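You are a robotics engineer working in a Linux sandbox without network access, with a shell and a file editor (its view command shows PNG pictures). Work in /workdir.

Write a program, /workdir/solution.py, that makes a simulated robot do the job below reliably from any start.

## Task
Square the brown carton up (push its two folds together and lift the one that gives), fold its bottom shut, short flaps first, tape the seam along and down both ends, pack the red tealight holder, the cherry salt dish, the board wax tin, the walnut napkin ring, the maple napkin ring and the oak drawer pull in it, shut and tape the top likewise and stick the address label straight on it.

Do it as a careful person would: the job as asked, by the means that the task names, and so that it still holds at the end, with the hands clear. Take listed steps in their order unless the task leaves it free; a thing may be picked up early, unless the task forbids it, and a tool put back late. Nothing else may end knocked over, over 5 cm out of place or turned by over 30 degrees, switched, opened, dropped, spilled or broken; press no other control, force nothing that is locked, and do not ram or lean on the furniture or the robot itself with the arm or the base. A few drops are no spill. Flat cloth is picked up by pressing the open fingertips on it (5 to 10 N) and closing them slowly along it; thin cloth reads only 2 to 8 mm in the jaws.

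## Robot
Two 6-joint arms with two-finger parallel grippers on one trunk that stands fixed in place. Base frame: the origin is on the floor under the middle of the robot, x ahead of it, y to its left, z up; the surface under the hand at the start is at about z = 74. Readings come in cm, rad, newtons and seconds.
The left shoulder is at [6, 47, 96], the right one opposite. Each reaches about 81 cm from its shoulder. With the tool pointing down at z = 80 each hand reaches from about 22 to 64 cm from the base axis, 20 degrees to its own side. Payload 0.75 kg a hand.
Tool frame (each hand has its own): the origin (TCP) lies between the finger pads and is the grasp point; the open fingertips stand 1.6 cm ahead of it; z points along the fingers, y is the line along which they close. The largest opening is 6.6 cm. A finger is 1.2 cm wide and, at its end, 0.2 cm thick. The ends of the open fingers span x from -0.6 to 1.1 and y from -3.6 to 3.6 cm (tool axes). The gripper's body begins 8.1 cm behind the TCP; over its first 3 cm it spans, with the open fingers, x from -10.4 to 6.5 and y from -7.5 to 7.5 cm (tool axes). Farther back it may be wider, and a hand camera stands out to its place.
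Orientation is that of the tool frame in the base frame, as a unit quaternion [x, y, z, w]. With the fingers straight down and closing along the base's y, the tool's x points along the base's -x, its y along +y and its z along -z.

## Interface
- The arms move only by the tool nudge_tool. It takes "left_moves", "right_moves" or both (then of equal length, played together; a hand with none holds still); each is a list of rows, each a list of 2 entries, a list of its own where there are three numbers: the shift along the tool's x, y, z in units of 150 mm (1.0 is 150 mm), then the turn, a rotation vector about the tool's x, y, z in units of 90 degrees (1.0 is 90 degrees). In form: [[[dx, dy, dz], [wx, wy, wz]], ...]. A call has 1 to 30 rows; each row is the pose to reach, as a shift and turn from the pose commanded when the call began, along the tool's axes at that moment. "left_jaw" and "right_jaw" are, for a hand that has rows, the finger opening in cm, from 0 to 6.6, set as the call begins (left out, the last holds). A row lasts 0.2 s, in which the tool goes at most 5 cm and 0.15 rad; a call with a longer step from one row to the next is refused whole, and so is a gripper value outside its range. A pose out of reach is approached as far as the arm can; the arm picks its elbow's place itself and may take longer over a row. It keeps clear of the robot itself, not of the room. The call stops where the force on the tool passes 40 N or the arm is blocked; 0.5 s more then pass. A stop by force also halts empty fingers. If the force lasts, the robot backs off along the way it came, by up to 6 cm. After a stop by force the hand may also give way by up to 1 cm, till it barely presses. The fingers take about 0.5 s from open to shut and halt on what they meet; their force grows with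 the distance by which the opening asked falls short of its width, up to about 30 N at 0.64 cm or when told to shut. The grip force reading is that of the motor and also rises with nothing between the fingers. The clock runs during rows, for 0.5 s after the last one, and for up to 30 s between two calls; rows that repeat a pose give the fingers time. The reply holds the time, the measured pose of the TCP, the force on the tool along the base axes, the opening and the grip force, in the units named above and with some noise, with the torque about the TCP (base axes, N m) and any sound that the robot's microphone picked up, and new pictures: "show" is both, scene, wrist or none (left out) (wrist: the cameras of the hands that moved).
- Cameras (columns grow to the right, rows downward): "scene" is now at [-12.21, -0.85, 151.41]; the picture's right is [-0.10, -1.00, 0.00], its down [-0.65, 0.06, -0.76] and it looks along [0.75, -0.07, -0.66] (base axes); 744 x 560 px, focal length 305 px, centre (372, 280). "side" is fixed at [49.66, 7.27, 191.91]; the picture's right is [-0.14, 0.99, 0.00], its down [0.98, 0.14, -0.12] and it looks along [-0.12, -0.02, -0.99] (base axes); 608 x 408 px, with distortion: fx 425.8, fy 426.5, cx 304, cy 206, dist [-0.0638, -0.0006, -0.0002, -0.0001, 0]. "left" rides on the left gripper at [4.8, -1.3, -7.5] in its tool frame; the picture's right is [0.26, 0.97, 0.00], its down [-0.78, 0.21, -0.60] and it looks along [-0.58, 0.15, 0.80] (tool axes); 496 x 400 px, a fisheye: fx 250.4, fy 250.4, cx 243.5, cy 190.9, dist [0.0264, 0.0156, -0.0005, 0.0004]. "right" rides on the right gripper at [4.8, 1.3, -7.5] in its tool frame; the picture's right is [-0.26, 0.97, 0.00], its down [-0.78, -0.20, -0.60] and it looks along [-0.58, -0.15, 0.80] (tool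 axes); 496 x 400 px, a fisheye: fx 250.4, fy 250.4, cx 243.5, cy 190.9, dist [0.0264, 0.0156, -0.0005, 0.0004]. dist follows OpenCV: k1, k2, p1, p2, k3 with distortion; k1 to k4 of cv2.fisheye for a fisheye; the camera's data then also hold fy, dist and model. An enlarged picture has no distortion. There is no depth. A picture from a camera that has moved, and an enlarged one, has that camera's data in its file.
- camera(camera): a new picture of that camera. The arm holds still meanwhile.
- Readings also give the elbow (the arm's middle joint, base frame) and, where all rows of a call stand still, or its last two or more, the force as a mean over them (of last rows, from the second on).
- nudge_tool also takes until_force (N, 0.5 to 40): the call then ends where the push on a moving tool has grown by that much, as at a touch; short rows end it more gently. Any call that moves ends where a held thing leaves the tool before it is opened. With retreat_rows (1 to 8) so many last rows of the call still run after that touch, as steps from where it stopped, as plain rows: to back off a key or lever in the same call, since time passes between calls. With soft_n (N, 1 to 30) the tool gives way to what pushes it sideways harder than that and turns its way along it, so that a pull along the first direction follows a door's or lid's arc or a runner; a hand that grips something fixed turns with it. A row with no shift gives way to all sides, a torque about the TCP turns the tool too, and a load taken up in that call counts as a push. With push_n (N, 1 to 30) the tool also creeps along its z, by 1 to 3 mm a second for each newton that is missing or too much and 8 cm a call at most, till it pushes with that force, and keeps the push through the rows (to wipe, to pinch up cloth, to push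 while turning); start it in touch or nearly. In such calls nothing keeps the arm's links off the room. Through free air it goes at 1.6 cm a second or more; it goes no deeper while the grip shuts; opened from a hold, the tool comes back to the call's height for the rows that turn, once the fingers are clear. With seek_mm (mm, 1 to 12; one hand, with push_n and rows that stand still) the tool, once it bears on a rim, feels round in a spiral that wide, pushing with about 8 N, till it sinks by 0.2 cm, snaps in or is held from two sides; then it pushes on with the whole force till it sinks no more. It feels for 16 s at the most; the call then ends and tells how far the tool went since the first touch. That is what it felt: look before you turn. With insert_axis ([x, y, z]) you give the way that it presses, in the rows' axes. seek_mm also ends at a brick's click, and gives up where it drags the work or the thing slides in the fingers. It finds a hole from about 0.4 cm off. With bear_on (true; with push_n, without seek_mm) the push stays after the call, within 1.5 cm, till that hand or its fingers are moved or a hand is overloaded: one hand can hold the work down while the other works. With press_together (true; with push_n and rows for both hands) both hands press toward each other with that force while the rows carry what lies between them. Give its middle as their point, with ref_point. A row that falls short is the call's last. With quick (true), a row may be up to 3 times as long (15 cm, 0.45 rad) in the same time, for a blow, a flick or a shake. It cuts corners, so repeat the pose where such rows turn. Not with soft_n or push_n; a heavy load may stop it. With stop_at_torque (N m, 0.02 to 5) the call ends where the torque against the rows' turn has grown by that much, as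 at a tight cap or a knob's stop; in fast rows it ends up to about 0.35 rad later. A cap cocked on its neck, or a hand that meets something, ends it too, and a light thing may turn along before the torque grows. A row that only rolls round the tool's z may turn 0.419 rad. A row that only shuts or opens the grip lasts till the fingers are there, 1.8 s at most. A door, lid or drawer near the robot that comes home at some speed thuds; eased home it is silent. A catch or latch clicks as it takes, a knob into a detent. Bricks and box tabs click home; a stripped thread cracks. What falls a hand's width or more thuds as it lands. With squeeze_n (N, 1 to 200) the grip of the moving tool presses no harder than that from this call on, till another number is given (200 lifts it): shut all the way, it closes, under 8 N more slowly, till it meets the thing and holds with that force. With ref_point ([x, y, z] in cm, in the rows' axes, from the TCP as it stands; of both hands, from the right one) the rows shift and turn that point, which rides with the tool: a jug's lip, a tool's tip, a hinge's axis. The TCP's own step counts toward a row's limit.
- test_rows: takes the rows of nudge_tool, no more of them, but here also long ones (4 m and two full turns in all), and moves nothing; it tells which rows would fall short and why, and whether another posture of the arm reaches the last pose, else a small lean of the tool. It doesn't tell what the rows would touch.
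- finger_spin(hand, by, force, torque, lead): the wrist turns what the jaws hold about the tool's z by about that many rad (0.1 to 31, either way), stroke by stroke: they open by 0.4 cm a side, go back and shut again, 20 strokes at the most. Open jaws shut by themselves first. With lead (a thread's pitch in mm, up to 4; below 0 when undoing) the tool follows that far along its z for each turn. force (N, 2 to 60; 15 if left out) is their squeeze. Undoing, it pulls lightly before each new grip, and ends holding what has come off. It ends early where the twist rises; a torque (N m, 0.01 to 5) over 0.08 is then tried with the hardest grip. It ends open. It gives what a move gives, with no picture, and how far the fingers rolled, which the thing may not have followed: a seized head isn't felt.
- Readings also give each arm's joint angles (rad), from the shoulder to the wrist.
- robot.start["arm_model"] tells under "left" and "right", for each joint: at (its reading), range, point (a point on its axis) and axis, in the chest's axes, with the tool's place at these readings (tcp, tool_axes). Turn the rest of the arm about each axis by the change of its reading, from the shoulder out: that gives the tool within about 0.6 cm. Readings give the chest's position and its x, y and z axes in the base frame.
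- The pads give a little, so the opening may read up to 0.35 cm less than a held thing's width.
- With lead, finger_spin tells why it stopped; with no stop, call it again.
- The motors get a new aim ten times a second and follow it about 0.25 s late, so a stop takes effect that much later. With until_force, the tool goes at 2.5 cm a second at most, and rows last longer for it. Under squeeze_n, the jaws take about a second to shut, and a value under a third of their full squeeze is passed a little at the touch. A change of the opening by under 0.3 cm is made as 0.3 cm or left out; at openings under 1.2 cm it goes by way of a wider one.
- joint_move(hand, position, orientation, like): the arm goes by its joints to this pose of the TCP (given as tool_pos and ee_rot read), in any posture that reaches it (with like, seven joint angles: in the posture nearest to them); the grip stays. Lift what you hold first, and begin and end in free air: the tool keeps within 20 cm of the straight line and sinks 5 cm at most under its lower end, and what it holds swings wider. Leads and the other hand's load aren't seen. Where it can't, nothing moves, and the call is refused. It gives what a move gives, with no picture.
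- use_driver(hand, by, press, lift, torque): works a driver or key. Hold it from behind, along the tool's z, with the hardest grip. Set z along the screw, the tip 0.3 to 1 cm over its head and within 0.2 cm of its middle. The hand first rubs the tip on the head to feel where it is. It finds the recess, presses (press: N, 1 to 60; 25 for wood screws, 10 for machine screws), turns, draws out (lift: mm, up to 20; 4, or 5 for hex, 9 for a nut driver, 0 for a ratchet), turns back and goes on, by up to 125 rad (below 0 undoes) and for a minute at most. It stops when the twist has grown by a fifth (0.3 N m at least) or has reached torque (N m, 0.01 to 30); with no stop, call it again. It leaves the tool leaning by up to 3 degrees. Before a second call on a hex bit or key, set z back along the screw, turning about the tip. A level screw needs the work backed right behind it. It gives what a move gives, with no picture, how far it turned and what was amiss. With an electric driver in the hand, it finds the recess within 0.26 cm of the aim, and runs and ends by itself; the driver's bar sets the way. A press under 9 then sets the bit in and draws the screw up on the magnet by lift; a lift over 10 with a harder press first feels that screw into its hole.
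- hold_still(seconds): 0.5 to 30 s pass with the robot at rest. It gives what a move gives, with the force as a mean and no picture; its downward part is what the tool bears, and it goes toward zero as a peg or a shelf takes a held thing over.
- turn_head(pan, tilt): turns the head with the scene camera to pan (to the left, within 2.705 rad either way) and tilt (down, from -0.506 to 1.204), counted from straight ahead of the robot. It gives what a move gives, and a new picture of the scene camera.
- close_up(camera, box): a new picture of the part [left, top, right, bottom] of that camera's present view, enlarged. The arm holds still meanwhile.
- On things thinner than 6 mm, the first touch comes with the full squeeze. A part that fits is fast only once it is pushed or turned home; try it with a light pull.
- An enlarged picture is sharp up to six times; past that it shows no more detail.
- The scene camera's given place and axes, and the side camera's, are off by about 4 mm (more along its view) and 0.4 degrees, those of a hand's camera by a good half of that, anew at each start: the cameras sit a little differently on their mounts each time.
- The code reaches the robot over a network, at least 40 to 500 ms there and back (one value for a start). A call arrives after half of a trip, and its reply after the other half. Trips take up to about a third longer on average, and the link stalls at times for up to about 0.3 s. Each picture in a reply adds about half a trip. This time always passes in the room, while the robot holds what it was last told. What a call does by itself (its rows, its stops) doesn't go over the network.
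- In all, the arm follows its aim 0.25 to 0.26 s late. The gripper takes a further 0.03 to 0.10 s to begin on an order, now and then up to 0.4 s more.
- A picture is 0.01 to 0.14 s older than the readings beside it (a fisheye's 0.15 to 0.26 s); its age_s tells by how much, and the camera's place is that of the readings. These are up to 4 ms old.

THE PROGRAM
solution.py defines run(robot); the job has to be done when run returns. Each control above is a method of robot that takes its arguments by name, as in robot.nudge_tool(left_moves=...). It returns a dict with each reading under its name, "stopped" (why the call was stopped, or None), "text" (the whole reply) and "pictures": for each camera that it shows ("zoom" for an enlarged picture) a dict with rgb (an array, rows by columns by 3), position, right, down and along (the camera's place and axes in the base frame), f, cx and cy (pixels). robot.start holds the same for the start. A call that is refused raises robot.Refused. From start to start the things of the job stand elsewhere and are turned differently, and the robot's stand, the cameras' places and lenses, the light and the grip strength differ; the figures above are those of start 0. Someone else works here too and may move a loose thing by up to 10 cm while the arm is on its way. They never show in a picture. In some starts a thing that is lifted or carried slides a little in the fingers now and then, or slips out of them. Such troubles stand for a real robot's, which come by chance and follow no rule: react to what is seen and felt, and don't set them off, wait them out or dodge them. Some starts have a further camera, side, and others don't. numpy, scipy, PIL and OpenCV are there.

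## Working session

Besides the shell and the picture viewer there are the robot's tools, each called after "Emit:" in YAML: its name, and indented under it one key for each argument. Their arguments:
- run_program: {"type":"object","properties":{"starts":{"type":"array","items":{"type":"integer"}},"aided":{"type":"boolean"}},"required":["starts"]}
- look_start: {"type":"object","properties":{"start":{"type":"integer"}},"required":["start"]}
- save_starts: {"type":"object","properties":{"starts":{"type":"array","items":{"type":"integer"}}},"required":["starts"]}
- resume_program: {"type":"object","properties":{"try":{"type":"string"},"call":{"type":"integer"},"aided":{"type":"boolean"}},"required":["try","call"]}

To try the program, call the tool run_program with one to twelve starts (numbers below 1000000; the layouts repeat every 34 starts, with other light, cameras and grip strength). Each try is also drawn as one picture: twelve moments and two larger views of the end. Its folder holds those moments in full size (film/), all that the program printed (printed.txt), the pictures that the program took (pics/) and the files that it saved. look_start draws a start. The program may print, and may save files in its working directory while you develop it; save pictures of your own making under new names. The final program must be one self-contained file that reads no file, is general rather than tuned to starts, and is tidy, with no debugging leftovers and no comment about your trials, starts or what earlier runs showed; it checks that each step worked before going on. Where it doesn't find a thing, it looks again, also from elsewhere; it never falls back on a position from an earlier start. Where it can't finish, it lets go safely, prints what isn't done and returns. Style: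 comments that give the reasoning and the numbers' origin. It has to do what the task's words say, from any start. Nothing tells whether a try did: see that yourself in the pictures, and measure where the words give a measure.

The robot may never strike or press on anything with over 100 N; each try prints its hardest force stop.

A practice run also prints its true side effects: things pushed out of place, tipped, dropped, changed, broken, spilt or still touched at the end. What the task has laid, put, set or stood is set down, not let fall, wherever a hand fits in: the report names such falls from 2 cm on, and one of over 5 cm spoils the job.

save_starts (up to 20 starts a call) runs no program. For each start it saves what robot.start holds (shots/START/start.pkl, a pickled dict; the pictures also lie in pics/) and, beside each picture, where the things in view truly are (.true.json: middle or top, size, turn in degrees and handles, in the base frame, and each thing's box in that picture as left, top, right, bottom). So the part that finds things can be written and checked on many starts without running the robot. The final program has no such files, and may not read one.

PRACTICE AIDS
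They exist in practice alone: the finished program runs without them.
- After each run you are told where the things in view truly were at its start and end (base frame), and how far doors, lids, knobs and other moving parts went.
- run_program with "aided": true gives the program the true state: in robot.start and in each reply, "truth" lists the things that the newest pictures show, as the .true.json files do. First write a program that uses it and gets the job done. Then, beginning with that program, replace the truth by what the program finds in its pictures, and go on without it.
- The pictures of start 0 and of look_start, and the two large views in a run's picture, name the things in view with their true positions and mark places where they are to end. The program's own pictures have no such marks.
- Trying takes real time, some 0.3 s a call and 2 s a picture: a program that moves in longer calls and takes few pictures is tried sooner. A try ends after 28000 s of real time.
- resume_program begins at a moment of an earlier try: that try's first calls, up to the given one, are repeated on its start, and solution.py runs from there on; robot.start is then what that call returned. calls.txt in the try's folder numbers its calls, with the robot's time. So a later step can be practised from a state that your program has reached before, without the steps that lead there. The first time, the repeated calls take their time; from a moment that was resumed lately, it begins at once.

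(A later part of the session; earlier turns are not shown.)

Emit:
run_program:
  starts: [2,7,13,15,19,20,25,26,27,32]
  aided: true

```text
start 2: the program ran to its end; ended at 1009 s after 384 calls; force stops 3, the hardest at 45 N; side effects: none; picture: runs/110_start2/film.png
truly, at the start (base frame, cm): brown carton middle [47.5, 6.7, 74.2], turned -99.0 degrees; red tealight holder middle [54.6, 38.9, 76.9], turned -88.0 degrees; brown carton inside top [43.1, 7.4, 82.3], turned -99.0 degrees; cherry salt dish middle [37.6, 29.3, 76.7], turned -88.0 degrees; board wax tin middle [55.0, 30.1, 76.3], turned -88.0 degrees; walnut napkin ring middle [37.2, 38.1, 76.7], turned -88.0 degrees; maple napkin ring middle [46.3, 29.7, 76.7], turned -88.0 degrees; oak drawer pull middle [45.9, 38.5, 76.9], turned -88.0 degrees; address label middle [56.0, -47.8, 81.5], turned -126.0 degrees; brown carton back bottom flap middle [36.1, -7.7, 75.1], turned to 0.0 degrees (shut 90.0, open 0.0); brown carton back wall middle [45.1, -9.1, 75.1], turned to 178.0 degrees (shut 90.0, open 0.0); order board middle [46.1, 34.1, 74.6], turned -88.0 degrees; brown carton front bottom flap middle [38.4, 8.1, 74.2], turned to 0.0 degrees (shut 90.0, open 0.0); brown carton left bottom flap middle [39.3, 11.0, 74.8], turned to 0.0 degrees (shut 90.0, open 0.0); brown carton back top flap middle [54.1, -10.5, 75.1], turned to 0.0 degrees (shut 90.0, open 0.0); brown carton left wall middle [47.9, 9.7, 74.8], turned to 2.0 degrees (shut 90.0, open 0.0)
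truly, at the end (base frame, cm): brown carton middle [27.9, -5.5, 87.1], turned -29.0 degrees; red tealight holder middle [54.6, 38.9, 76.9], turned -88.0 degrees; brown carton inside top [31.8, 1.7, 91.6], turned -29.0 degrees; cherry salt dish middle [37.6, 29.3, 76.7], turned -88.0 degrees; board wax tin middle [55.0, 30.1, 76.3], turned -88.0 degrees; walnut napkin ring middle [37.2, 38.1, 76.7], turned -88.0 degrees; maple napkin ring middle [46.3, 29.7, 76.7], turned -88.0 degrees; oak drawer pull middle [45.9, 38.5, 76.9], turned -88.0 degrees; address label middle [56.0, -47.8, 81.5], turned -126.0 degrees; order board middle [46.1, 34.1, 74.6], turned -88.0 degrees; brown carton back wall middle [35.9, 8.8, 87.1], turned to 90.7 degrees (shut 90.0, open 0.0); brown carton left wall middle [22.1, 7.0, 87.1], turned to 89.3 degrees (shut 90.0, open 0.0); brown carton left bottom flap middle [25.6, 5.0, 91.7], turned to 91.6 degrees (shut 90.0, open 0.0); brown carton back bottom flap middle [33.9, 5.2, 92.2], turned to 90.4 degrees (shut 90.0, open 0.0); label feeder middle [58.6, -49.7, 77.7], turned -126.0 degrees; brown carton front bottom flap middle [29.8, -2.0, 92.2], turned to 90.3 degrees (shut 90.0, open 0.0)
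truly, parts that move: brown carton back bottom flap turns from 90 (shut) to 0 (open) degrees: 0 at the start, -5.8 to 90.5 on the way, 90.4 at the end; brown carton back wall turns from 90 (shut) to 0 (open) degrees: 178 at the start, 45 to 178 on the way, 90.7 at the end; brown carton front bottom flap turns from 90 (shut) to 0 (open) degrees: 0 at the start, -3.9 to 90.4 on the way, 90.3 at the end; brown carton left bottom flap turns from 90 (shut) to 0 (open) degrees: 0 at the start, 0 to 150.1 on the way, 91.6 at the end; brown carton back top flap turns from 90 (shut) to 0 (open) degrees: 0 at the start, 0 to 2 on the way, 0.6 at the end; brown carton left wall turns from 90 (shut) to 0 (open) degrees: 2 at the start, 2 to 135 on the way, 89.3 at the end; brown carton left top flap turns from 90 (shut) to 0 (open) degrees: 0 at the start, 0 to 0 on the way, 0 at the end; brown carton front top flap turns from 90 (shut) to 0 (open) degrees: 0 at the start, -0.7 to 1.3 on the way, 0 at the end
The carton is packed, taped and labelled.
The tape gun has left the fingers before it was laid down.
The tape gun has left the fingers before it was laid down.
The tape gun has left the fingers before it was laid down.

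start 7: the program ran to its end; ended at 1294 s after 456 calls; force stops 0; side effects: none; picture: runs/110_start7/film.png
truly, at the start (base frame, cm): red tealight holder middle [58.1, 25.1, 76.9], turned 170.0 degrees; brown carton inside top [41.4, 5.4, 82.3], turned -92.0 degrees; cherry salt dish middle [52.5, 43.8, 76.7], turned 170.0 degrees; board wax tin middle [49.4, 26.7, 76.3], turned 170.0 degrees; walnut napkin ring middle [61.2, 42.2, 76.7], turned 170.0 degrees; maple napkin ring middle [51.0, 35.2, 76.7], turned 170.0 degrees; oak drawer pull middle [59.6, 33.7, 76.9], turned 170.0 degrees; address label middle [47.3, -46.3, 81.5], turned -95.0 degrees; brown carton back bottom flap middle [36.3, -10.5, 75.1], turned to 0.0 degrees (shut 90.0, open 0.0); brown carton front bottom flap middle [36.8, 5.5, 74.2], turned to 0.0 degrees (shut 90.0, open 0.0); brown carton left bottom flap middle [37.2, 8.5, 74.8], turned to 0.0 degrees (shut 90.0, open 0.0); brown carton back wall middle [45.5, -10.8, 75.1], turned to 178.0 degrees (shut 90.0, open 0.0); brown carton left wall middle [46.0, 8.2, 74.8], turned to 2.0 degrees (shut 90.0, open 0.0); order board middle [55.3, 34.4, 74.6], turned 170.0 degrees; brown carton left top flap middle [54.7, 8.0, 74.8], turned to 0.0 degrees (shut 90.0, open 0.0); brown carton back top flap middle [54.6, -11.0, 75.1], turned to 0.0 degrees (shut 90.0, open 0.0)
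truly, at the end (base frame, cm): brown carton middle [28.0, -7.1, 87.1], turned -32.0 degrees; red tealight holder middle [58.1, 25.1, 76.9], turned 170.0 degrees; brown carton inside top [32.3, -0.1, 91.6], turned -32.0 degrees; cherry salt dish middle [52.5, 43.8, 76.7], turned 170.0 degrees; board wax tin middle [49.4, 26.7, 76.3], turned 170.0 degrees; walnut napkin ring middle [61.2, 42.2, 76.7], turned 170.0 degrees; maple napkin ring middle [51.0, 35.2, 76.7], turned 170.0 degrees; oak drawer pull middle [59.6, 33.7, 76.9], turned 170.0 degrees; address label middle [47.1, -46.4, 81.5], turned -94.0 degrees; label feeder middle [50.4, -46.6, 77.7], turned -94.0 degrees; brown carton left wall middle [23.0, 5.7, 87.1], turned to 88.3 degrees (shut 90.0, open 0.0); brown carton left bottom flap middle [26.4, 3.4, 91.7], turned to 91.1 degrees (shut 90.0, open 0.0); brown carton back wall middle [37.0, 6.6, 87.1], turned to 91.7 degrees (shut 90.0, open 0.0); brown carton front bottom flap middle [30.1, -3.6, 92.2], turned to 90.1 degrees (shut 90.0, open 0.0); order board middle [55.3, 34.4, 74.6], turned 170.0 degrees; brown carton back bottom flap middle [34.8, 3.2, 92.2], turned to 90.3 degrees (shut 90.0, open 0.0)
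truly, parts that move: brown carton back bottom flap turns from 90 (shut) to 0 (open) degrees: 0 at the start, -6.4 to 90.5 on the way, 90.3 at the end; brown carton front bottom flap turns from 90 (shut) to 0 (open) degrees: 0 at the start, -4.6 to 90.4 on the way, 90.1 at the end; brown carton left bottom flap turns from 90 (shut) to 0 (open) degrees: 0 at the start, 0 to 151.4 on the way, 91.1 at the end; brown carton back wall turns from 90 (shut) to 0 (open) degrees: 178 at the start, 45 to 178 on the way, 91.7 at the end; brown carton left wall turns from 90 (shut) to 0 (open) degrees: 2 at the start, 2 to 135 on the way, 88.3 at the end; brown carton left top flap turns from 90 (shut) to 0 (open) degrees: 0 at the start, 0 to 0.3 on the way, 0.3 at the end; brown carton back top flap turns from 90 (shut) to 0 (open) degrees: 0 at the start, 0 to 6.1 on the way, 0.7 at the end; brown carton front top flap turns from 90 (shut) to 0 (open) degrees: 0 at the start, 0 to 1.4 on the way, 0.5 at the end
Trouble with shutting and taping its bottom: the tape gun doesn't sit right in the fingers.
The carton is packed, taped and labelled.
The tape gun has left the fingers before it was laid down.
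The tape gun has left the fingers before it was laid down.
The tape gun has left the fingers before it was laid down.
The tape gun has left the fingers before it was laid down.

start 13: the program ran to its end; ended at 723 s after 281 calls; force stops 0; side effects: none; picture: runs/110_start13/film.png
truly, at the start (base frame, cm): brown carton middle [36.6, 7.7, 74.2], turned -88.0 degrees; red tealight holder middle [53.0, 33.0, 76.9], turned -141.0 degrees; brown carton inside top [32.2, 7.5, 82.3], turned -88.0 degrees; cherry salt dish middle [35.2, 41.0, 76.7], turned -141.0 degrees; board wax tin middle [46.1, 27.5, 76.3], turned -141.0 degrees; walnut napkin ring middle [42.1, 46.5, 76.7], turned -141.0 degrees; maple napkin ring middle [40.7, 34.2, 76.7], turned -141.0 degrees; oak drawer pull middle [47.5, 39.8, 76.9], turned -141.0 degrees; address label middle [48.2, -51.4, 81.5], turned -61.0 degrees; brown carton front bottom flap middle [27.5, 7.4, 74.2], turned to 0.0 degrees (shut 90.0, open 0.0); brown carton left bottom flap middle [27.8, 10.4, 74.8], turned to 0.0 degrees (shut 90.0, open 0.0); brown carton back bottom flap middle [28.1, -8.6, 75.1], turned to 0.0 degrees (shut 90.0, open 0.0); brown carton left wall middle [36.5, 10.7, 74.8], turned to 2.0 degrees (shut 90.0, open 0.0); brown carton back wall middle [37.2, -8.3, 75.1], turned to 178.0 degrees (shut 90.0, open 0.0); brown carton front top flap middle [45.7, 8.0, 74.2], turned to 0.0 degrees (shut 90.0, open 0.0); brown carton left top flap middle [45.3, 11.0, 74.8], turned to 0.0 degrees (shut 90.0, open 0.0)
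truly, at the end (base frame, cm): brown carton middle [27.8, -5.1, 87.1], turned -27.0 degrees; red tealight holder middle [53.0, 33.0, 76.9], turned -141.0 degrees; brown carton inside top [31.4, 2.2, 91.6], turned -27.0 degrees; cherry salt dish middle [35.2, 41.0, 76.7], turned -141.0 degrees; board wax tin middle [46.1, 27.5, 76.3], turned -141.0 degrees; walnut napkin ring middle [42.1, 46.5, 76.7], turned -141.0 degrees; maple napkin ring middle [40.7, 34.2, 76.7], turned -141.0 degrees; oak drawer pull middle [47.5, 39.8, 76.9], turned -141.0 degrees; address label middle [48.2, -51.4, 81.5], turned -61.0 degrees; order board middle [44.1, 37.0, 74.6], turned -141.0 degrees; label feeder middle [51.1, -49.8, 77.7], turned -61.0 degrees; brown carton back wall middle [35.5, 9.3, 87.1], turned to 91.7 degrees (shut 90.0, open 0.0); brown carton left wall middle [21.7, 7.1, 87.1], turned to 88.3 degrees (shut 90.0, open 0.0); brown carton left bottom flap middle [25.2, 5.2, 91.7], turned to 91.2 degrees (shut 90.0, open 0.0); brown carton back bottom flap middle [33.7, 5.7, 92.2], turned to 90.4 degrees (shut 90.0, open 0.0); brown carton front bottom flap middle [29.6, -1.5, 92.2], turned to 90.3 degrees (shut 90.0, open 0.0)
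truly, parts that move: brown carton front bottom flap turns from 90 (shut) to 0 (open) degrees: 0 at the start, -4.2 to 90.4 on the way, 90.3 at the end; brown carton left bottom flap turns from 90 (shut) to 0 (open) degrees: 0 at the start, 0 to 151.5 on the way, 91.2 at the end; brown carton back bottom flap turns from 90 (shut) to 0 (open) degrees: 0 at the start, -6.1 to 90.5 on the way, 90.4 at the end; brown carton left wall turns from 90 (shut) to 0 (open) degrees: 2 at the start, 2 to 135 on the way, 88.3 at the end; brown carton back wall turns from 90 (shut) to 0 (open) degrees: 178 at the start, 45 to 178 on the way, 91.7 at the end; brown carton front top flap turns from 90 (shut) to 0 (open) degrees: 0 at the start, 0 to 1.2 on the way, 1.1 at the end; brown carton left top flap turns from 90 (shut) to 0 (open) degrees: 0 at the start, 0 to 0.2 on the way, 0.2 at the end; brown carton back top flap turns from 90 (shut) to 0 (open) degrees: 0 at the start, 0 to 1.4 on the way, 1.2 at the end
The carton is packed, taped and labelled.
The tape gun has left the fingers before it was laid down.
The tape gun has left the fingers before it was laid down.

start 15: the program ran to its end; ended at 758 s after 326 calls; force stops 0; side effects: none; picture: runs/110_start15/film.png
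truly, at the start (base frame, cm): brown carton middle [40.7, -3.5, 74.2], turned -71.0 degrees; red tealight holder middle [40.6, 21.8, 76.9], turned 92.0 degrees; brown carton inside top [36.5, -5.0, 82.3], turned -71.0 degrees; cherry salt dish middle [57.6, 31.2, 76.7], turned 92.0 degrees; board wax tin middle [40.2, 30.5, 76.3], turned 92.0 degrees; walnut napkin ring middle [58.0, 22.5, 76.7], turned 92.0 degrees; maple napkin ring middle [48.9, 30.9, 76.7], turned 92.0 degrees; oak drawer pull middle [49.3, 22.1, 76.9], turned 92.0 degrees; address label middle [50.1, -60.8, 81.5], turned -73.0 degrees; brown carton left bottom flap middle [31.4, -3.6, 74.8], turned to 0.0 degrees (shut 90.0, open 0.0); brown carton front bottom flap middle [32.1, -6.5, 74.2], turned to 0.0 degrees (shut 90.0, open 0.0); order board middle [49.1, 26.5, 74.6], turned 92.0 degrees; brown carton left wall middle [39.7, -0.7, 74.8], turned to 2.0 degrees (shut 90.0, open 0.0); brown carton back bottom flap middle [37.3, -21.6, 75.1], turned to 0.0 degrees (shut 90.0, open 0.0); brown carton left top flap middle [48.0, 2.2, 74.8], turned to 0.0 degrees (shut 90.0, open 0.0); brown carton front top flap middle [49.3, -0.5, 74.2], turned to 0.0 degrees (shut 90.0, open 0.0)
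truly, at the end (base frame, cm): brown carton middle [33.1, -8.5, 87.1], turned -28.0 degrees; red tealight holder middle [40.6, 21.8, 76.9], turned 92.0 degrees; brown carton inside top [37.0, -1.3, 91.6], turned -28.0 degrees; cherry salt dish middle [57.6, 31.2, 76.7], turned 92.0 degrees; board wax tin middle [40.2, 30.5, 76.3], turned 92.0 degrees; walnut napkin ring middle [58.0, 22.5, 76.7], turned 92.0 degrees; maple napkin ring middle [48.9, 30.9, 76.7], turned 92.0 degrees; oak drawer pull middle [49.3, 22.1, 76.9], turned 92.0 degrees; address label middle [50.1, -60.8, 81.5], turned -73.0 degrees; red tape gun middle [33.6, -16.0, 76.9], turned -28.0 degrees; brown carton front bottom flap middle [35.1, -4.9, 92.2], turned to 90.4 degrees (shut 90.0, open 0.0); label feeder middle [53.2, -59.8, 77.7], turned -73.0 degrees; order board middle [49.1, 26.5, 74.6], turned 92.0 degrees; brown carton left wall middle [27.2, 4.0, 87.1], turned to 89.4 degrees (shut 90.0, open 0.0); brown carton left bottom flap middle [30.8, 2.0, 91.7], turned to 92.4 degrees (shut 90.0, open 0.0); brown carton front top flap middle [33.2, -8.4, 78.0], turned to 1.4 degrees (shut 90.0, open 0.0)
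truly, parts that move: brown carton left bottom flap turns from 90 (shut) to 0 (open) degrees: 0 at the start, 0 to 152.6 on the way, 92.4 at the end; brown carton front bottom flap turns from 90 (shut) to 0 (open) degrees: 0 at the start, -3.1 to 90.5 on the way, 90.4 at the end; brown carton left wall turns from 90 (shut) to 0 (open) degrees: 2 at the start, 2 to 135 on the way, 89.4 at the end; brown carton back bottom flap turns from 90 (shut) to 0 (open) degrees: 0 at the start, -5.6 to 90.5 on the way, 90.4 at the end; brown carton left top flap turns from 90 (shut) to 0 (open) degrees: 0 at the start, 0 to 0.1 on the way, 0.1 at the end; brown carton front top flap turns from 90 (shut) to 0 (open) degrees: 0 at the start, 0 to 1.4 on the way, 1.4 at the end; brown carton back wall turns from 90 (shut) to 0 (open) degrees: 178 at the start, 45 to 178 on the way, 90.6 at the end; brown carton back top flap turns from 90 (shut) to 0 (open) degrees: 0 at the start, -1.4 to 1.5 on the way, 1.2 at the end
The carton is packed, taped and labelled.
The tape gun has left the fingers before it was laid down.
The tape gun has left the fingers before it was laid down.

start 19: the program ran to its end; ended at 1012 s after 393 calls; force stops 0; side effects: none; picture: runs/110_start19/film.png
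truly, at the start (base frame, cm): brown carton middle [46.8, 0.1, 74.2], turned -106.0 degrees; red tealight holder middle [59.8, 25.3, 76.9], turned -178.0 degrees; brown carton inside top [42.6, 1.4, 82.3], turned -106.0 degrees; cherry salt dish middle [50.4, 42.3, 76.7], turned -178.0 degrees; board wax tin middle [51.0, 25.0, 76.3], turned -178.0 degrees; walnut napkin ring middle [59.2, 42.6, 76.7], turned -178.0 degrees; maple napkin ring middle [50.7, 33.6, 76.7], turned -178.0 degrees; oak drawer pull middle [59.5, 34.0, 76.9], turned -178.0 degrees; address label middle [48.1, -55.6, 81.5], turned -80.0 degrees; order board middle [55.1, 33.8, 74.6], turned -178.0 degrees; brown carton back bottom flap middle [33.5, -12.6, 75.1], turned to 0.0 degrees (shut 90.0, open 0.0); brown carton front bottom flap middle [38.1, 2.7, 74.2], turned to 0.0 degrees (shut 90.0, open 0.0); brown carton left bottom flap middle [39.3, 5.5, 74.8], turned to 0.0 degrees (shut 90.0, open 0.0); brown carton back wall middle [42.3, -15.2, 75.1], turned to 178.0 degrees (shut 90.0, open 0.0); brown carton left wall middle [47.7, 3.0, 74.8], turned to 2.0 degrees (shut 90.0, open 0.0); brown carton left top flap middle [56.1, 0.5, 74.8], turned to 0.0 degrees (shut 90.0, open 0.0)
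truly, at the end (base frame, cm): brown carton middle [31.9, -9.3, 87.1], turned -32.0 degrees; red tealight holder middle [59.8, 25.3, 76.9], turned -178.0 degrees; brown carton inside top [36.2, -2.4, 91.6], turned -32.0 degrees; cherry salt dish middle [50.4, 42.3, 76.7], turned -178.0 degrees; board wax tin middle [51.0, 25.0, 76.3], turned -178.0 degrees; walnut napkin ring middle [59.2, 42.6, 76.7], turned -178.0 degrees; maple napkin ring middle [50.7, 33.6, 76.7], turned -178.0 degrees; oak drawer pull middle [59.5, 34.0, 76.9], turned -178.0 degrees; address label middle [41.7, -59.5, 81.5], turned -35.0 degrees; label feeder middle [43.6, -56.8, 77.7], turned -35.0 degrees; red tape gun middle [50.0, -37.9, 76.9], turned -4.0 degrees; brown carton front bottom flap middle [34.0, -5.8, 92.2], turned to 90.2 degrees (shut 90.0, open 0.0); order board middle [55.1, 33.8, 74.6], turned -178.0 degrees; brown carton left wall middle [26.8, 3.6, 87.1], turned to 89.4 degrees (shut 90.0, open 0.0); brown carton right bottom flap middle [42.4, -6.2, 91.4], turned to 96.0 degrees (shut 90.0, open 0.0); brown carton front top flap middle [31.9, -9.2, 78.0], turned to 0.8 degrees (shut 90.0, open 0.0)
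truly, parts that move: brown carton back bottom flap turns from 90 (shut) to 0 (open) degrees: 0 at the start, -6.5 to 90.5 on the way, 90.3 at the end; brown carton front bottom flap turns from 90 (shut) to 0 (open) degrees: 0 at the start, -4.1 to 90.4 on the way, 90.2 at the end; brown carton left bottom flap turns from 90 (shut) to 0 (open) degrees: 0 at the start, 0 to 149 on the way, 90.4 at the end; brown carton back wall turns from 90 (shut) to 0 (open) degrees: 178 at the start, 45 to 178 on the way, 90.6 at the end; brown carton left wall turns from 90 (shut) to 0 (open) degrees: 2 at the start, 2 to 135 on the way, 89.4 at the end; brown carton left top flap turns from 90 (shut) to 0 (open) degrees: 0 at the start, 0 to 0.2 on the way, 0.2 at the end; brown carton front top flap turns from 90 (shut) to 0 (open) degrees: 0 at the start, 0 to 1.3 on the way, 0.8 at the end; brown carton right bottom flap turns from 90 (shut) to 0 (open) degrees: -0 at the start, -0 to 158.4 on the way, 96 at the end
The carton is packed, taped and labelled.
The tape gun has left the fingers before it was laid down.
The tape gun has left the fingers before it was laid down.
The tape gun has left the fingers before it was laid down.
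The tape gun has left the fingers before it was laid down.

start 20: the program ran to its end; ended at 689 s after 316 calls; force stops 0; side effects: none; picture: runs/110_start20/film.png
truly, at the start (base frame, cm): brown carton middle [44.9, -8.3, 74.2], turned -101.0 degrees; red tealight holder middle [43.9, 26.4, 76.9], turned 71.0 degrees; brown carton inside top [40.6, -7.5, 82.3], turned -101.0 degrees; cherry salt dish middle [63.2, 29.2, 76.7], turned 71.0 degrees; board wax tin middle [46.7, 34.7, 76.3], turned 71.0 degrees; walnut napkin ring middle [60.4, 20.8, 76.7], turned 71.0 degrees; maple napkin ring middle [55.0, 31.9, 76.7], turned 71.0 degrees; oak drawer pull middle [52.1, 23.6, 76.9], turned 71.0 degrees; address label middle [50.9, -58.1, 81.5], turned -119.0 degrees; brown carton left bottom flap middle [36.9, -3.7, 74.8], turned to 0.0 degrees (shut 90.0, open 0.0); brown carton front bottom flap middle [36.0, -6.6, 74.2], turned to 0.0 degrees (shut 90.0, open 0.0); brown carton left wall middle [45.5, -5.3, 74.8], turned to 2.0 degrees (shut 90.0, open 0.0); brown carton back bottom flap middle [33.0, -22.3, 75.1], turned to 0.0 degrees (shut 90.0, open 0.0); brown carton back wall middle [41.9, -24.0, 75.1], turned to 178.0 degrees (shut 90.0, open 0.0); brown carton left top flap middle [54.1, -7.0, 74.8], turned to 0.0 degrees (shut 90.0, open 0.0); brown carton front top flap middle [53.9, -10.0, 74.2], turned to 0.0 degrees (shut 90.0, open 0.0)
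truly, at the end (base frame, cm): brown carton middle [32.4, -9.3, 87.1], turned -31.0 degrees; red tealight holder middle [43.9, 26.4, 76.9], turned 71.0 degrees; brown carton inside top [36.5, -2.2, 91.6], turned -31.0 degrees; cherry salt dish middle [63.2, 29.2, 76.7], turned 71.0 degrees; board wax tin middle [46.7, 34.7, 76.3], turned 71.0 degrees; walnut napkin ring middle [60.4, 20.8, 76.7], turned 71.0 degrees; maple napkin ring middle [55.0, 31.9, 76.7], turned 71.0 degrees; oak drawer pull middle [52.1, 23.6, 76.9], turned 71.0 degrees; address label middle [50.9, -58.1, 81.5], turned -119.0 degrees; red tape gun middle [44.0, -19.0, 76.9], turned -167.0 degrees; brown carton front bottom flap middle [34.5, -5.7, 92.2], turned to 90.3 degrees (shut 90.0, open 0.0); label feeder middle [53.8, -59.7, 77.7], turned -119.0 degrees; brown carton left wall middle [26.8, 3.5, 87.1], turned to 90.6 degrees (shut 90.0, open 0.0); brown carton right bottom flap middle [42.6, -5.8, 91.4], turned to 95.4 degrees (shut 90.0, open 0.0); order board middle [53.6, 27.8, 74.6], turned 71.0 degrees; brown carton front top flap middle [32.4, -9.2, 78.0], turned to 0.4 degrees (shut 90.0, open 0.0)
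truly, parts that move: brown carton left bottom flap turns from 90 (shut) to 0 (open) degrees: 0 at the start, 0 to 150.3 on the way, 91.1 at the end; brown carton front bottom flap turns from 90 (shut) to 0 (open) degrees: 0 at the start, -3.4 to 90.6 on the way, 90.3 at the end; brown carton left wall turns from 90 (shut) to 0 (open) degrees: 2 at the start, 2 to 135 on the way, 90.6 at the end; brown carton back bottom flap turns from 90 (shut) to 0 (open) degrees: 0 at the start, -6.7 to 90.6 on the way, 90.3 at the end; brown carton back wall turns from 90 (shut) to 0 (open) degrees: 178 at the start, 45 to 178 on the way, 89.4 at the end; brown carton left top flap turns from 90 (shut) to 0 (open) degrees: 0 at the start, 0 to 0 on the way, -0 at the end; brown carton front top flap turns from 90 (shut) to 0 (open) degrees: 0 at the start, 0 to 1.5 on the way, 0.4 at the end; brown carton back top flap turns from 90 (shut) to 0 (open) degrees: 0 at the start, 0 to 1.5 on the way, 1.1 at the end
The carton is packed, taped and labelled.
The tape gun has left the fingers before it was laid down.
The tape gun has left the fingers before it was laid down.

start 25: the program ran to its end; ended at 594 s after 255 calls; force stops 0; side effects: none; picture: runs/110_start25/film.png
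truly, at the start (base frame, cm): red tealight holder middle [55.4, 25.1, 76.9], turned 166.0 degrees; brown carton inside top [41.2, 6.9, 82.3], turned -121.0 degrees; cherry salt dish middle [51.0, 44.1, 76.7], turned 166.0 degrees; board wax tin middle [46.8, 27.2, 76.3], turned 166.0 degrees; walnut napkin ring middle [59.6, 42.0, 76.7], turned 166.0 degrees; maple napkin ring middle [48.9, 35.7, 76.7], turned 166.0 degrees; oak drawer pull middle [57.5, 33.5, 76.9], turned 166.0 degrees; address label middle [49.2, -51.0, 81.5], turned -74.0 degrees; brown carton back bottom flap middle [28.9, -4.3, 75.1], turned to 0.0 degrees (shut 90.0, open 0.0); brown carton back wall middle [36.7, -9.1, 75.1], turned to 178.0 degrees (shut 90.0, open 0.0); brown carton front bottom flap middle [37.2, 9.3, 74.2], turned to 0.0 degrees (shut 90.0, open 0.0); brown carton left bottom flap middle [39.1, 11.7, 74.8], turned to 0.0 degrees (shut 90.0, open 0.0); brown carton left wall middle [46.6, 7.2, 74.8], turned to 2.0 degrees (shut 90.0, open 0.0); brown carton back top flap middle [44.5, -13.8, 75.1], turned to 0.0 degrees (shut 90.0, open 0.0); order board middle [53.2, 34.6, 74.6], turned 166.0 degrees; brown carton front top flap middle [52.9, -0.2, 74.2], turned to 0.0 degrees (shut 90.0, open 0.0)
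truly, at the end (base frame, cm): brown carton middle [27.5, -5.0, 87.1], turned -31.0 degrees; red tealight holder middle [55.4, 25.1, 76.9], turned 166.0 degrees; brown carton inside top [31.7, 2.0, 91.6], turned -31.0 degrees; cherry salt dish middle [51.0, 44.1, 76.7], turned 166.0 degrees; board wax tin middle [46.8, 27.2, 76.3], turned 166.0 degrees; walnut napkin ring middle [59.6, 42.0, 76.7], turned 166.0 degrees; maple napkin ring middle [48.9, 35.7, 76.7], turned 166.0 degrees; oak drawer pull middle [57.5, 33.5, 76.9], turned 166.0 degrees; address label middle [49.2, -51.0, 81.5], turned -74.0 degrees; label feeder middle [52.4, -50.1, 77.7], turned -74.0 degrees; brown carton left wall middle [22.3, 7.8, 87.1], turned to 89.3 degrees (shut 90.0, open 0.0); brown carton left bottom flap middle [25.7, 5.7, 91.8], turned to 90.3 degrees (shut 90.0, open 0.0); brown carton back wall middle [36.1, 8.9, 87.1], turned to 90.7 degrees (shut 90.0, open 0.0); brown carton back bottom flap middle [34.0, 5.4, 92.2], turned to 90.3 degrees (shut 90.0, open 0.0); order board middle [53.2, 34.6, 74.6], turned 166.0 degrees; brown carton front bottom flap middle [29.6, -1.5, 92.2], turned to 90.3 degrees (shut 90.0, open 0.0)
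truly, parts that move: brown carton back bottom flap turns from 90 (shut) to 0 (open) degrees: 0 at the start, -5.3 to 90.5 on the way, 90.3 at the end; brown carton back wall turns from 90 (shut) to 0 (open) degrees: 178 at the start, 45 to 178 on the way, 90.7 at the end; brown carton front bottom flap turns from 90 (shut) to 0 (open) degrees: 0 at the start, -3.3 to 90.4 on the way, 90.3 at the end; brown carton left bottom flap turns from 90 (shut) to 0 (open) degrees: 0 at the start, 0 to 148.8 on the way, 90.3 at the end; brown carton left wall turns from 90 (shut) to 0 (open) degrees: 2 at the start, 2 to 135 on the way, 89.3 at the end; brown carton back top flap turns from 90 (shut) to 0 (open) degrees: 0 at the start, 0 to 0.5 on the way, 0.5 at the end; brown carton front top flap turns from 90 (shut) to 0 (open) degrees: 0 at the start, 0 to 1.4 on the way, 1.3 at the end; brown carton left top flap turns from 90 (shut) to 0 (open) degrees: 0 at the start, 0 to 0.1 on the way, 0.1 at the end
The carton is packed, taped and labelled.
The tape gun has left the fingers before it was laid down.
The tape gun has left the fingers before it was laid down.

start 26: the program ran to its end; ended at 680 s after 278 calls; force stops 0; side effects: order gun on the floor; carton is still touched; picture: runs/110_start26/film.png
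truly, at the start (base frame, cm): brown carton middle [47.0, 4.2, 74.2], turned -84.0 degrees; red tealight holder middle [51.6, 27.1, 76.9], turned 100.0 degrees; brown carton inside top [42.5, 3.7, 82.3], turned -84.0 degrees; cherry salt dish middle [67.2, 38.7, 76.7], turned 100.0 degrees; board wax tin middle [50.1, 35.8, 76.3], turned 100.0 degrees; walnut napkin ring middle [68.7, 30.0, 76.7], turned 100.0 degrees; maple napkin ring middle [58.7, 37.2, 76.7], turned 100.0 degrees; oak drawer pull middle [60.1, 28.6, 76.9], turned 100.0 degrees; address label middle [55.6, -47.8, 81.5], turned -76.0 degrees; order board middle [59.4, 32.9, 74.6], turned 100.0 degrees; brown carton back bottom flap middle [39.7, -12.7, 75.1], turned to 0.0 degrees (shut 90.0, open 0.0); brown carton front bottom flap middle [37.9, 3.2, 74.2], turned to 0.0 degrees (shut 90.0, open 0.0); brown carton left bottom flap middle [38.0, 6.2, 74.8], turned to 0.0 degrees (shut 90.0, open 0.0); brown carton left wall middle [46.6, 7.2, 74.8], turned to 2.0 degrees (shut 90.0, open 0.0); brown carton back wall middle [48.8, -11.7, 75.1], turned to 178.0 degrees (shut 90.0, open 0.0); brown carton left top flap middle [55.3, 8.2, 74.8], turned to 0.0 degrees (shut 90.0, open 0.0)
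truly, at the end (base frame, cm): brown carton middle [22.8, -3.9, 83.8], turned -64.0 degrees; red tealight holder middle [51.6, 27.1, 76.9], turned 100.0 degrees; brown carton inside top [28.0, -0.1, 90.5], turned -64.0 degrees; cherry salt dish middle [67.2, 38.7, 76.7], turned 100.0 degrees; board wax tin middle [50.1, 35.8, 76.3], turned 100.0 degrees; walnut napkin ring middle [68.7, 30.0, 76.7], turned 100.0 degrees; maple napkin ring middle [58.7, 37.2, 76.7], turned 100.0 degrees; oak drawer pull middle [60.1, 28.6, 76.9], turned 100.0 degrees; address label middle [55.5, -47.9, 81.5], turned -76.0 degrees; brown carton right wall middle [34.5, -10.1, 88.2], turned to 88.7 degrees (shut 90.0, open 0.0); brown carton left wall middle [24.8, 9.7, 84.6], turned to 88.7 degrees (shut 90.0, open 0.0); brown carton right bottom flap middle [31.2, -6.5, 91.9], turned to 89.7 degrees (shut 90.0, open 0.0); brown carton left bottom flap middle [24.9, 6.1, 89.4], turned to 92.2 degrees (shut 90.0, open 0.0); label feeder middle [58.7, -47.1, 77.7], turned -76.0 degrees; brown carton right top flap middle [37.5, -10.1, 80.0], turned to 1.3 degrees (shut 90.0, open 0.0); brown carton left top flap middle [27.9, 9.7, 76.4], turned to 0.2 degrees (shut 90.0, open 0.0)
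truly, parts that move: brown carton back bottom flap turns from 90 (shut) to 0 (open) degrees: 0 at the start, -5.4 to 90.3 on the way, 89.8 at the end; brown carton front bottom flap turns from 90 (shut) to 0 (open) degrees: 0 at the start, -2.7 to 90.4 on the way, 89.8 at the end; brown carton left bottom flap turns from 90 (shut) to 0 (open) degrees: 0 at the start, 0 to 153.1 on the way, 92.2 at the end; brown carton left wall turns from 90 (shut) to 0 (open) degrees: 2 at the start, 2 to 135 on the way, 88.7 at the end; brown carton back wall turns from 90 (shut) to 0 (open) degrees: 178 at the start, 45 to 178 on the way, 91.3 at the end; brown carton left top flap turns from 90 (shut) to 0 (open) degrees: 0 at the start, 0 to 0.2 on the way, 0.2 at the end; brown carton front top flap turns from 90 (shut) to 0 (open) degrees: 0 at the start, 0 to 1.3 on the way, 1 at the end; brown carton right bottom flap turns from 90 (shut) to 0 (open) degrees: -0 at the start, -0 to 143.3 on the way, 89.7 at the end
The carton is packed, taped and labelled.
The tape gun has left the fingers before it was laid down.

start 27: the program ran to its end; ended at 598 s after 244 calls; force stops 0; side effects: none; picture: runs/110_start27/film.png
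truly, at the start (base frame, cm): brown carton middle [37.0, 18.4, 74.2], turned -89.0 degrees; red tealight holder middle [51.9, 47.2, 76.9], turned -100.0 degrees; brown carton inside top [32.6, 18.3, 82.3], turned -89.0 degrees; cherry salt dish middle [33.2, 41.6, 76.7], turned -100.0 degrees; board wax tin middle [50.4, 38.6, 76.3], turned -100.0 degrees; walnut napkin ring middle [34.8, 50.3, 76.7], turned -100.0 degrees; maple napkin ring middle [41.8, 40.1, 76.7], turned -100.0 degrees; oak drawer pull middle [43.4, 48.7, 76.9], turned -100.0 degrees; address label middle [49.7, -41.0, 81.5], turned -90.0 degrees; brown carton back bottom flap middle [28.3, 2.2, 75.1], turned to 0.0 degrees (shut 90.0, open 0.0); brown carton back wall middle [37.4, 2.4, 75.1], turned to 178.0 degrees (shut 90.0, open 0.0); brown carton back top flap middle [46.5, 2.6, 75.1], turned to 0.0 degrees (shut 90.0, open 0.0); brown carton front bottom flap middle [27.9, 18.2, 74.2], turned to 0.0 degrees (shut 90.0, open 0.0); brown carton left bottom flap middle [28.2, 21.2, 74.8], turned to 0.0 degrees (shut 90.0, open 0.0); brown carton left wall middle [37.0, 21.4, 74.8], turned to 2.0 degrees (shut 90.0, open 0.0); brown carton front top flap middle [46.2, 18.6, 74.2], turned to 0.0 degrees (shut 90.0, open 0.0)
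truly, at the end (base frame, cm): brown carton middle [30.0, -6.7, 87.1], turned -40.0 degrees; red tealight holder middle [51.9, 47.2, 76.9], turned -100.0 degrees; brown carton inside top [35.2, -0.4, 91.6], turned -40.0 degrees; cherry salt dish middle [33.2, 41.6, 76.7], turned -100.0 degrees; board wax tin middle [50.4, 38.6, 76.3], turned -100.0 degrees; walnut napkin ring middle [34.8, 50.3, 76.7], turned -100.0 degrees; maple napkin ring middle [41.8, 40.1, 76.7], turned -100.0 degrees; oak drawer pull middle [43.4, 48.7, 76.9], turned -100.0 degrees; address label middle [49.7, -41.0, 81.5], turned -90.0 degrees; order board middle [42.6, 44.4, 74.6], turned -100.0 degrees; label feeder middle [53.0, -41.0, 77.7], turned -90.0 degrees; brown carton left wall middle [26.7, 6.7, 87.1], turned to 88.7 degrees (shut 90.0, open 0.0); brown carton left bottom flap middle [29.8, 4.0, 91.8], turned to 90.0 degrees (shut 90.0, open 0.0); brown carton front bottom flap middle [32.6, -3.5, 92.2], turned to 90.2 degrees (shut 90.0, open 0.0); brown carton right bottom flap middle [40.9, -5.0, 91.6], turned to 93.8 degrees (shut 90.0, open 0.0); brown carton right wall middle [43.9, -7.6, 87.1], turned to 88.7 degrees (shut 90.0, open 0.0)
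truly, parts that move: brown carton back bottom flap turns from 90 (shut) to 0 (open) degrees: 0 at the start, -5.3 to 90.4 on the way, 90.3 at the end; brown carton back wall turns from 90 (shut) to 0 (open) degrees: 178 at the start, 45 to 178 on the way, 91.3 at the end; brown carton back top flap turns from 90 (shut) to 0 (open) degrees: 0 at the start, 0 to 5.2 on the way, 1.1 at the end; brown carton front bottom flap turns from 90 (shut) to 0 (open) degrees: 0 at the start, -3.5 to 90.3 on the way, 90.2 at the end; brown carton left bottom flap turns from 90 (shut) to 0 (open) degrees: 0 at the start, 0 to 146.8 on the way, 90 at the end; brown carton left wall turns from 90 (shut) to 0 (open) degrees: 2 at the start, 2 to 135 on the way, 88.7 at the end; brown carton front top flap turns from 90 (shut) to 0 (open) degrees: 0 at the start, 0 to 1.4 on the way, 1.4 at the end; brown carton left top flap turns from 90 (shut) to 0 (open) degrees: 0 at the start, 0 to 0 on the way, 0 at the end
The carton is packed, taped and labelled.
The tape gun has left the fingers before it was laid down.

start 32: the program ran to its end; ended at 870 s after 323 calls; force stops 0; side effects: none; picture: runs/110_start32/film.png
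truly, at the start (base frame, cm): brown carton middle [46.2, 12.3, 74.2], turned -99.0 degrees; red tealight holder middle [55.2, 43.6, 76.9], turned -84.0 degrees; brown carton inside top [41.8, 13.0, 82.3], turned -99.0 degrees; cherry salt dish middle [38.7, 33.2, 76.7], turned -84.0 degrees; board wax tin middle [56.0, 34.9, 76.3], turned -84.0 degrees; walnut napkin ring middle [37.9, 41.9, 76.7], turned -84.0 degrees; maple napkin ring middle [47.4, 34.0, 76.7], turned -84.0 degrees; oak drawer pull middle [46.5, 42.8, 76.9], turned -84.0 degrees; address label middle [47.8, -43.0, 81.5], turned -89.0 degrees; brown carton back bottom flap middle [34.6, -2.0, 75.1], turned to 0.0 degrees (shut 90.0, open 0.0); order board middle [47.0, 38.4, 74.6], turned -84.0 degrees; brown carton front bottom flap middle [37.2, 13.7, 74.2], turned to 0.0 degrees (shut 90.0, open 0.0); brown carton back wall middle [43.6, -3.5, 75.1], turned to 178.0 degrees (shut 90.0, open 0.0); brown carton left bottom flap middle [38.0, 16.6, 74.8], turned to 0.0 degrees (shut 90.0, open 0.0); brown carton left wall middle [46.7, 15.2, 74.8], turned to 2.0 degrees (shut 90.0, open 0.0); brown carton back top flap middle [52.6, -5.0, 75.1], turned to 0.0 degrees (shut 90.0, open 0.0)
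truly, at the end (base frame, cm): brown carton middle [28.8, -6.7, 87.1], turned -30.0 degrees; red tealight holder middle [55.2, 43.6, 76.9], turned -84.0 degrees; brown carton inside top [32.9, 0.4, 91.6], turned -30.0 degrees; cherry salt dish middle [38.7, 33.2, 76.7], turned -84.0 degrees; board wax tin middle [56.0, 34.9, 76.3], turned -84.0 degrees; walnut napkin ring middle [37.9, 41.9, 76.7], turned -84.0 degrees; maple napkin ring middle [47.4, 34.0, 76.7], turned -84.0 degrees; oak drawer pull middle [46.5, 42.8, 76.9], turned -84.0 degrees; address label middle [47.8, -43.1, 81.5], turned -89.0 degrees; order board middle [47.0, 38.4, 74.6], turned -84.0 degrees; label feeder middle [51.1, -43.0, 77.7], turned -89.0 degrees; brown carton left wall middle [23.3, 6.0, 87.1], turned to 89.1 degrees (shut 90.0, open 0.0); brown carton left bottom flap middle [26.8, 3.9, 91.8], turned to 90.1 degrees (shut 90.0, open 0.0); brown carton back wall middle [37.2, 7.4, 87.1], turned to 90.9 degrees (shut 90.0, open 0.0); brown carton back bottom flap middle [35.2, 3.8, 92.2], turned to 90.3 degrees (shut 90.0, open 0.0); brown carton front bottom flap middle [30.8, -3.1, 92.2], turned to 90.2 degrees (shut 90.0, open 0.0)
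truly, parts that move: brown carton back bottom flap turns from 90 (shut) to 0 (open) degrees: 0 at the start, -6 to 90.5 on the way, 90.3 at the end; brown carton front bottom flap turns from 90 (shut) to 0 (open) degrees: 0 at the start, -3.6 to 90.4 on the way, 90.2 at the end; brown carton back wall turns from 90 (shut) to 0 (open) degrees: 178 at the start, 45 to 178 on the way, 90.9 at the end; brown carton left bottom flap turns from 90 (shut) to 0 (open) degrees: 0 at the start, 0 to 149.1 on the way, 90.1 at the end; brown carton left wall turns from 90 (shut) to 0 (open) degrees: 2 at the start, 2 to 135 on the way, 89.1 at the end; brown carton back top flap turns from 90 (shut) to 0 (open) degrees: 0 at the start, 0 to 0.8 on the way, 0.7 at the end; brown carton left top flap turns from 90 (shut) to 0 (open) degrees: 0 at the start, 0 to 0 on the way, 0 at the end; brown carton front top flap turns from 90 (shut) to 0 (open) degrees: 0 at the start, 0 to 1.4 on the way, 1.1 at the end
The carton is packed, taped and labelled.
The tape gun has left the fingers before it was laid down.
The tape gun has left the fingers before it was laid down.
```

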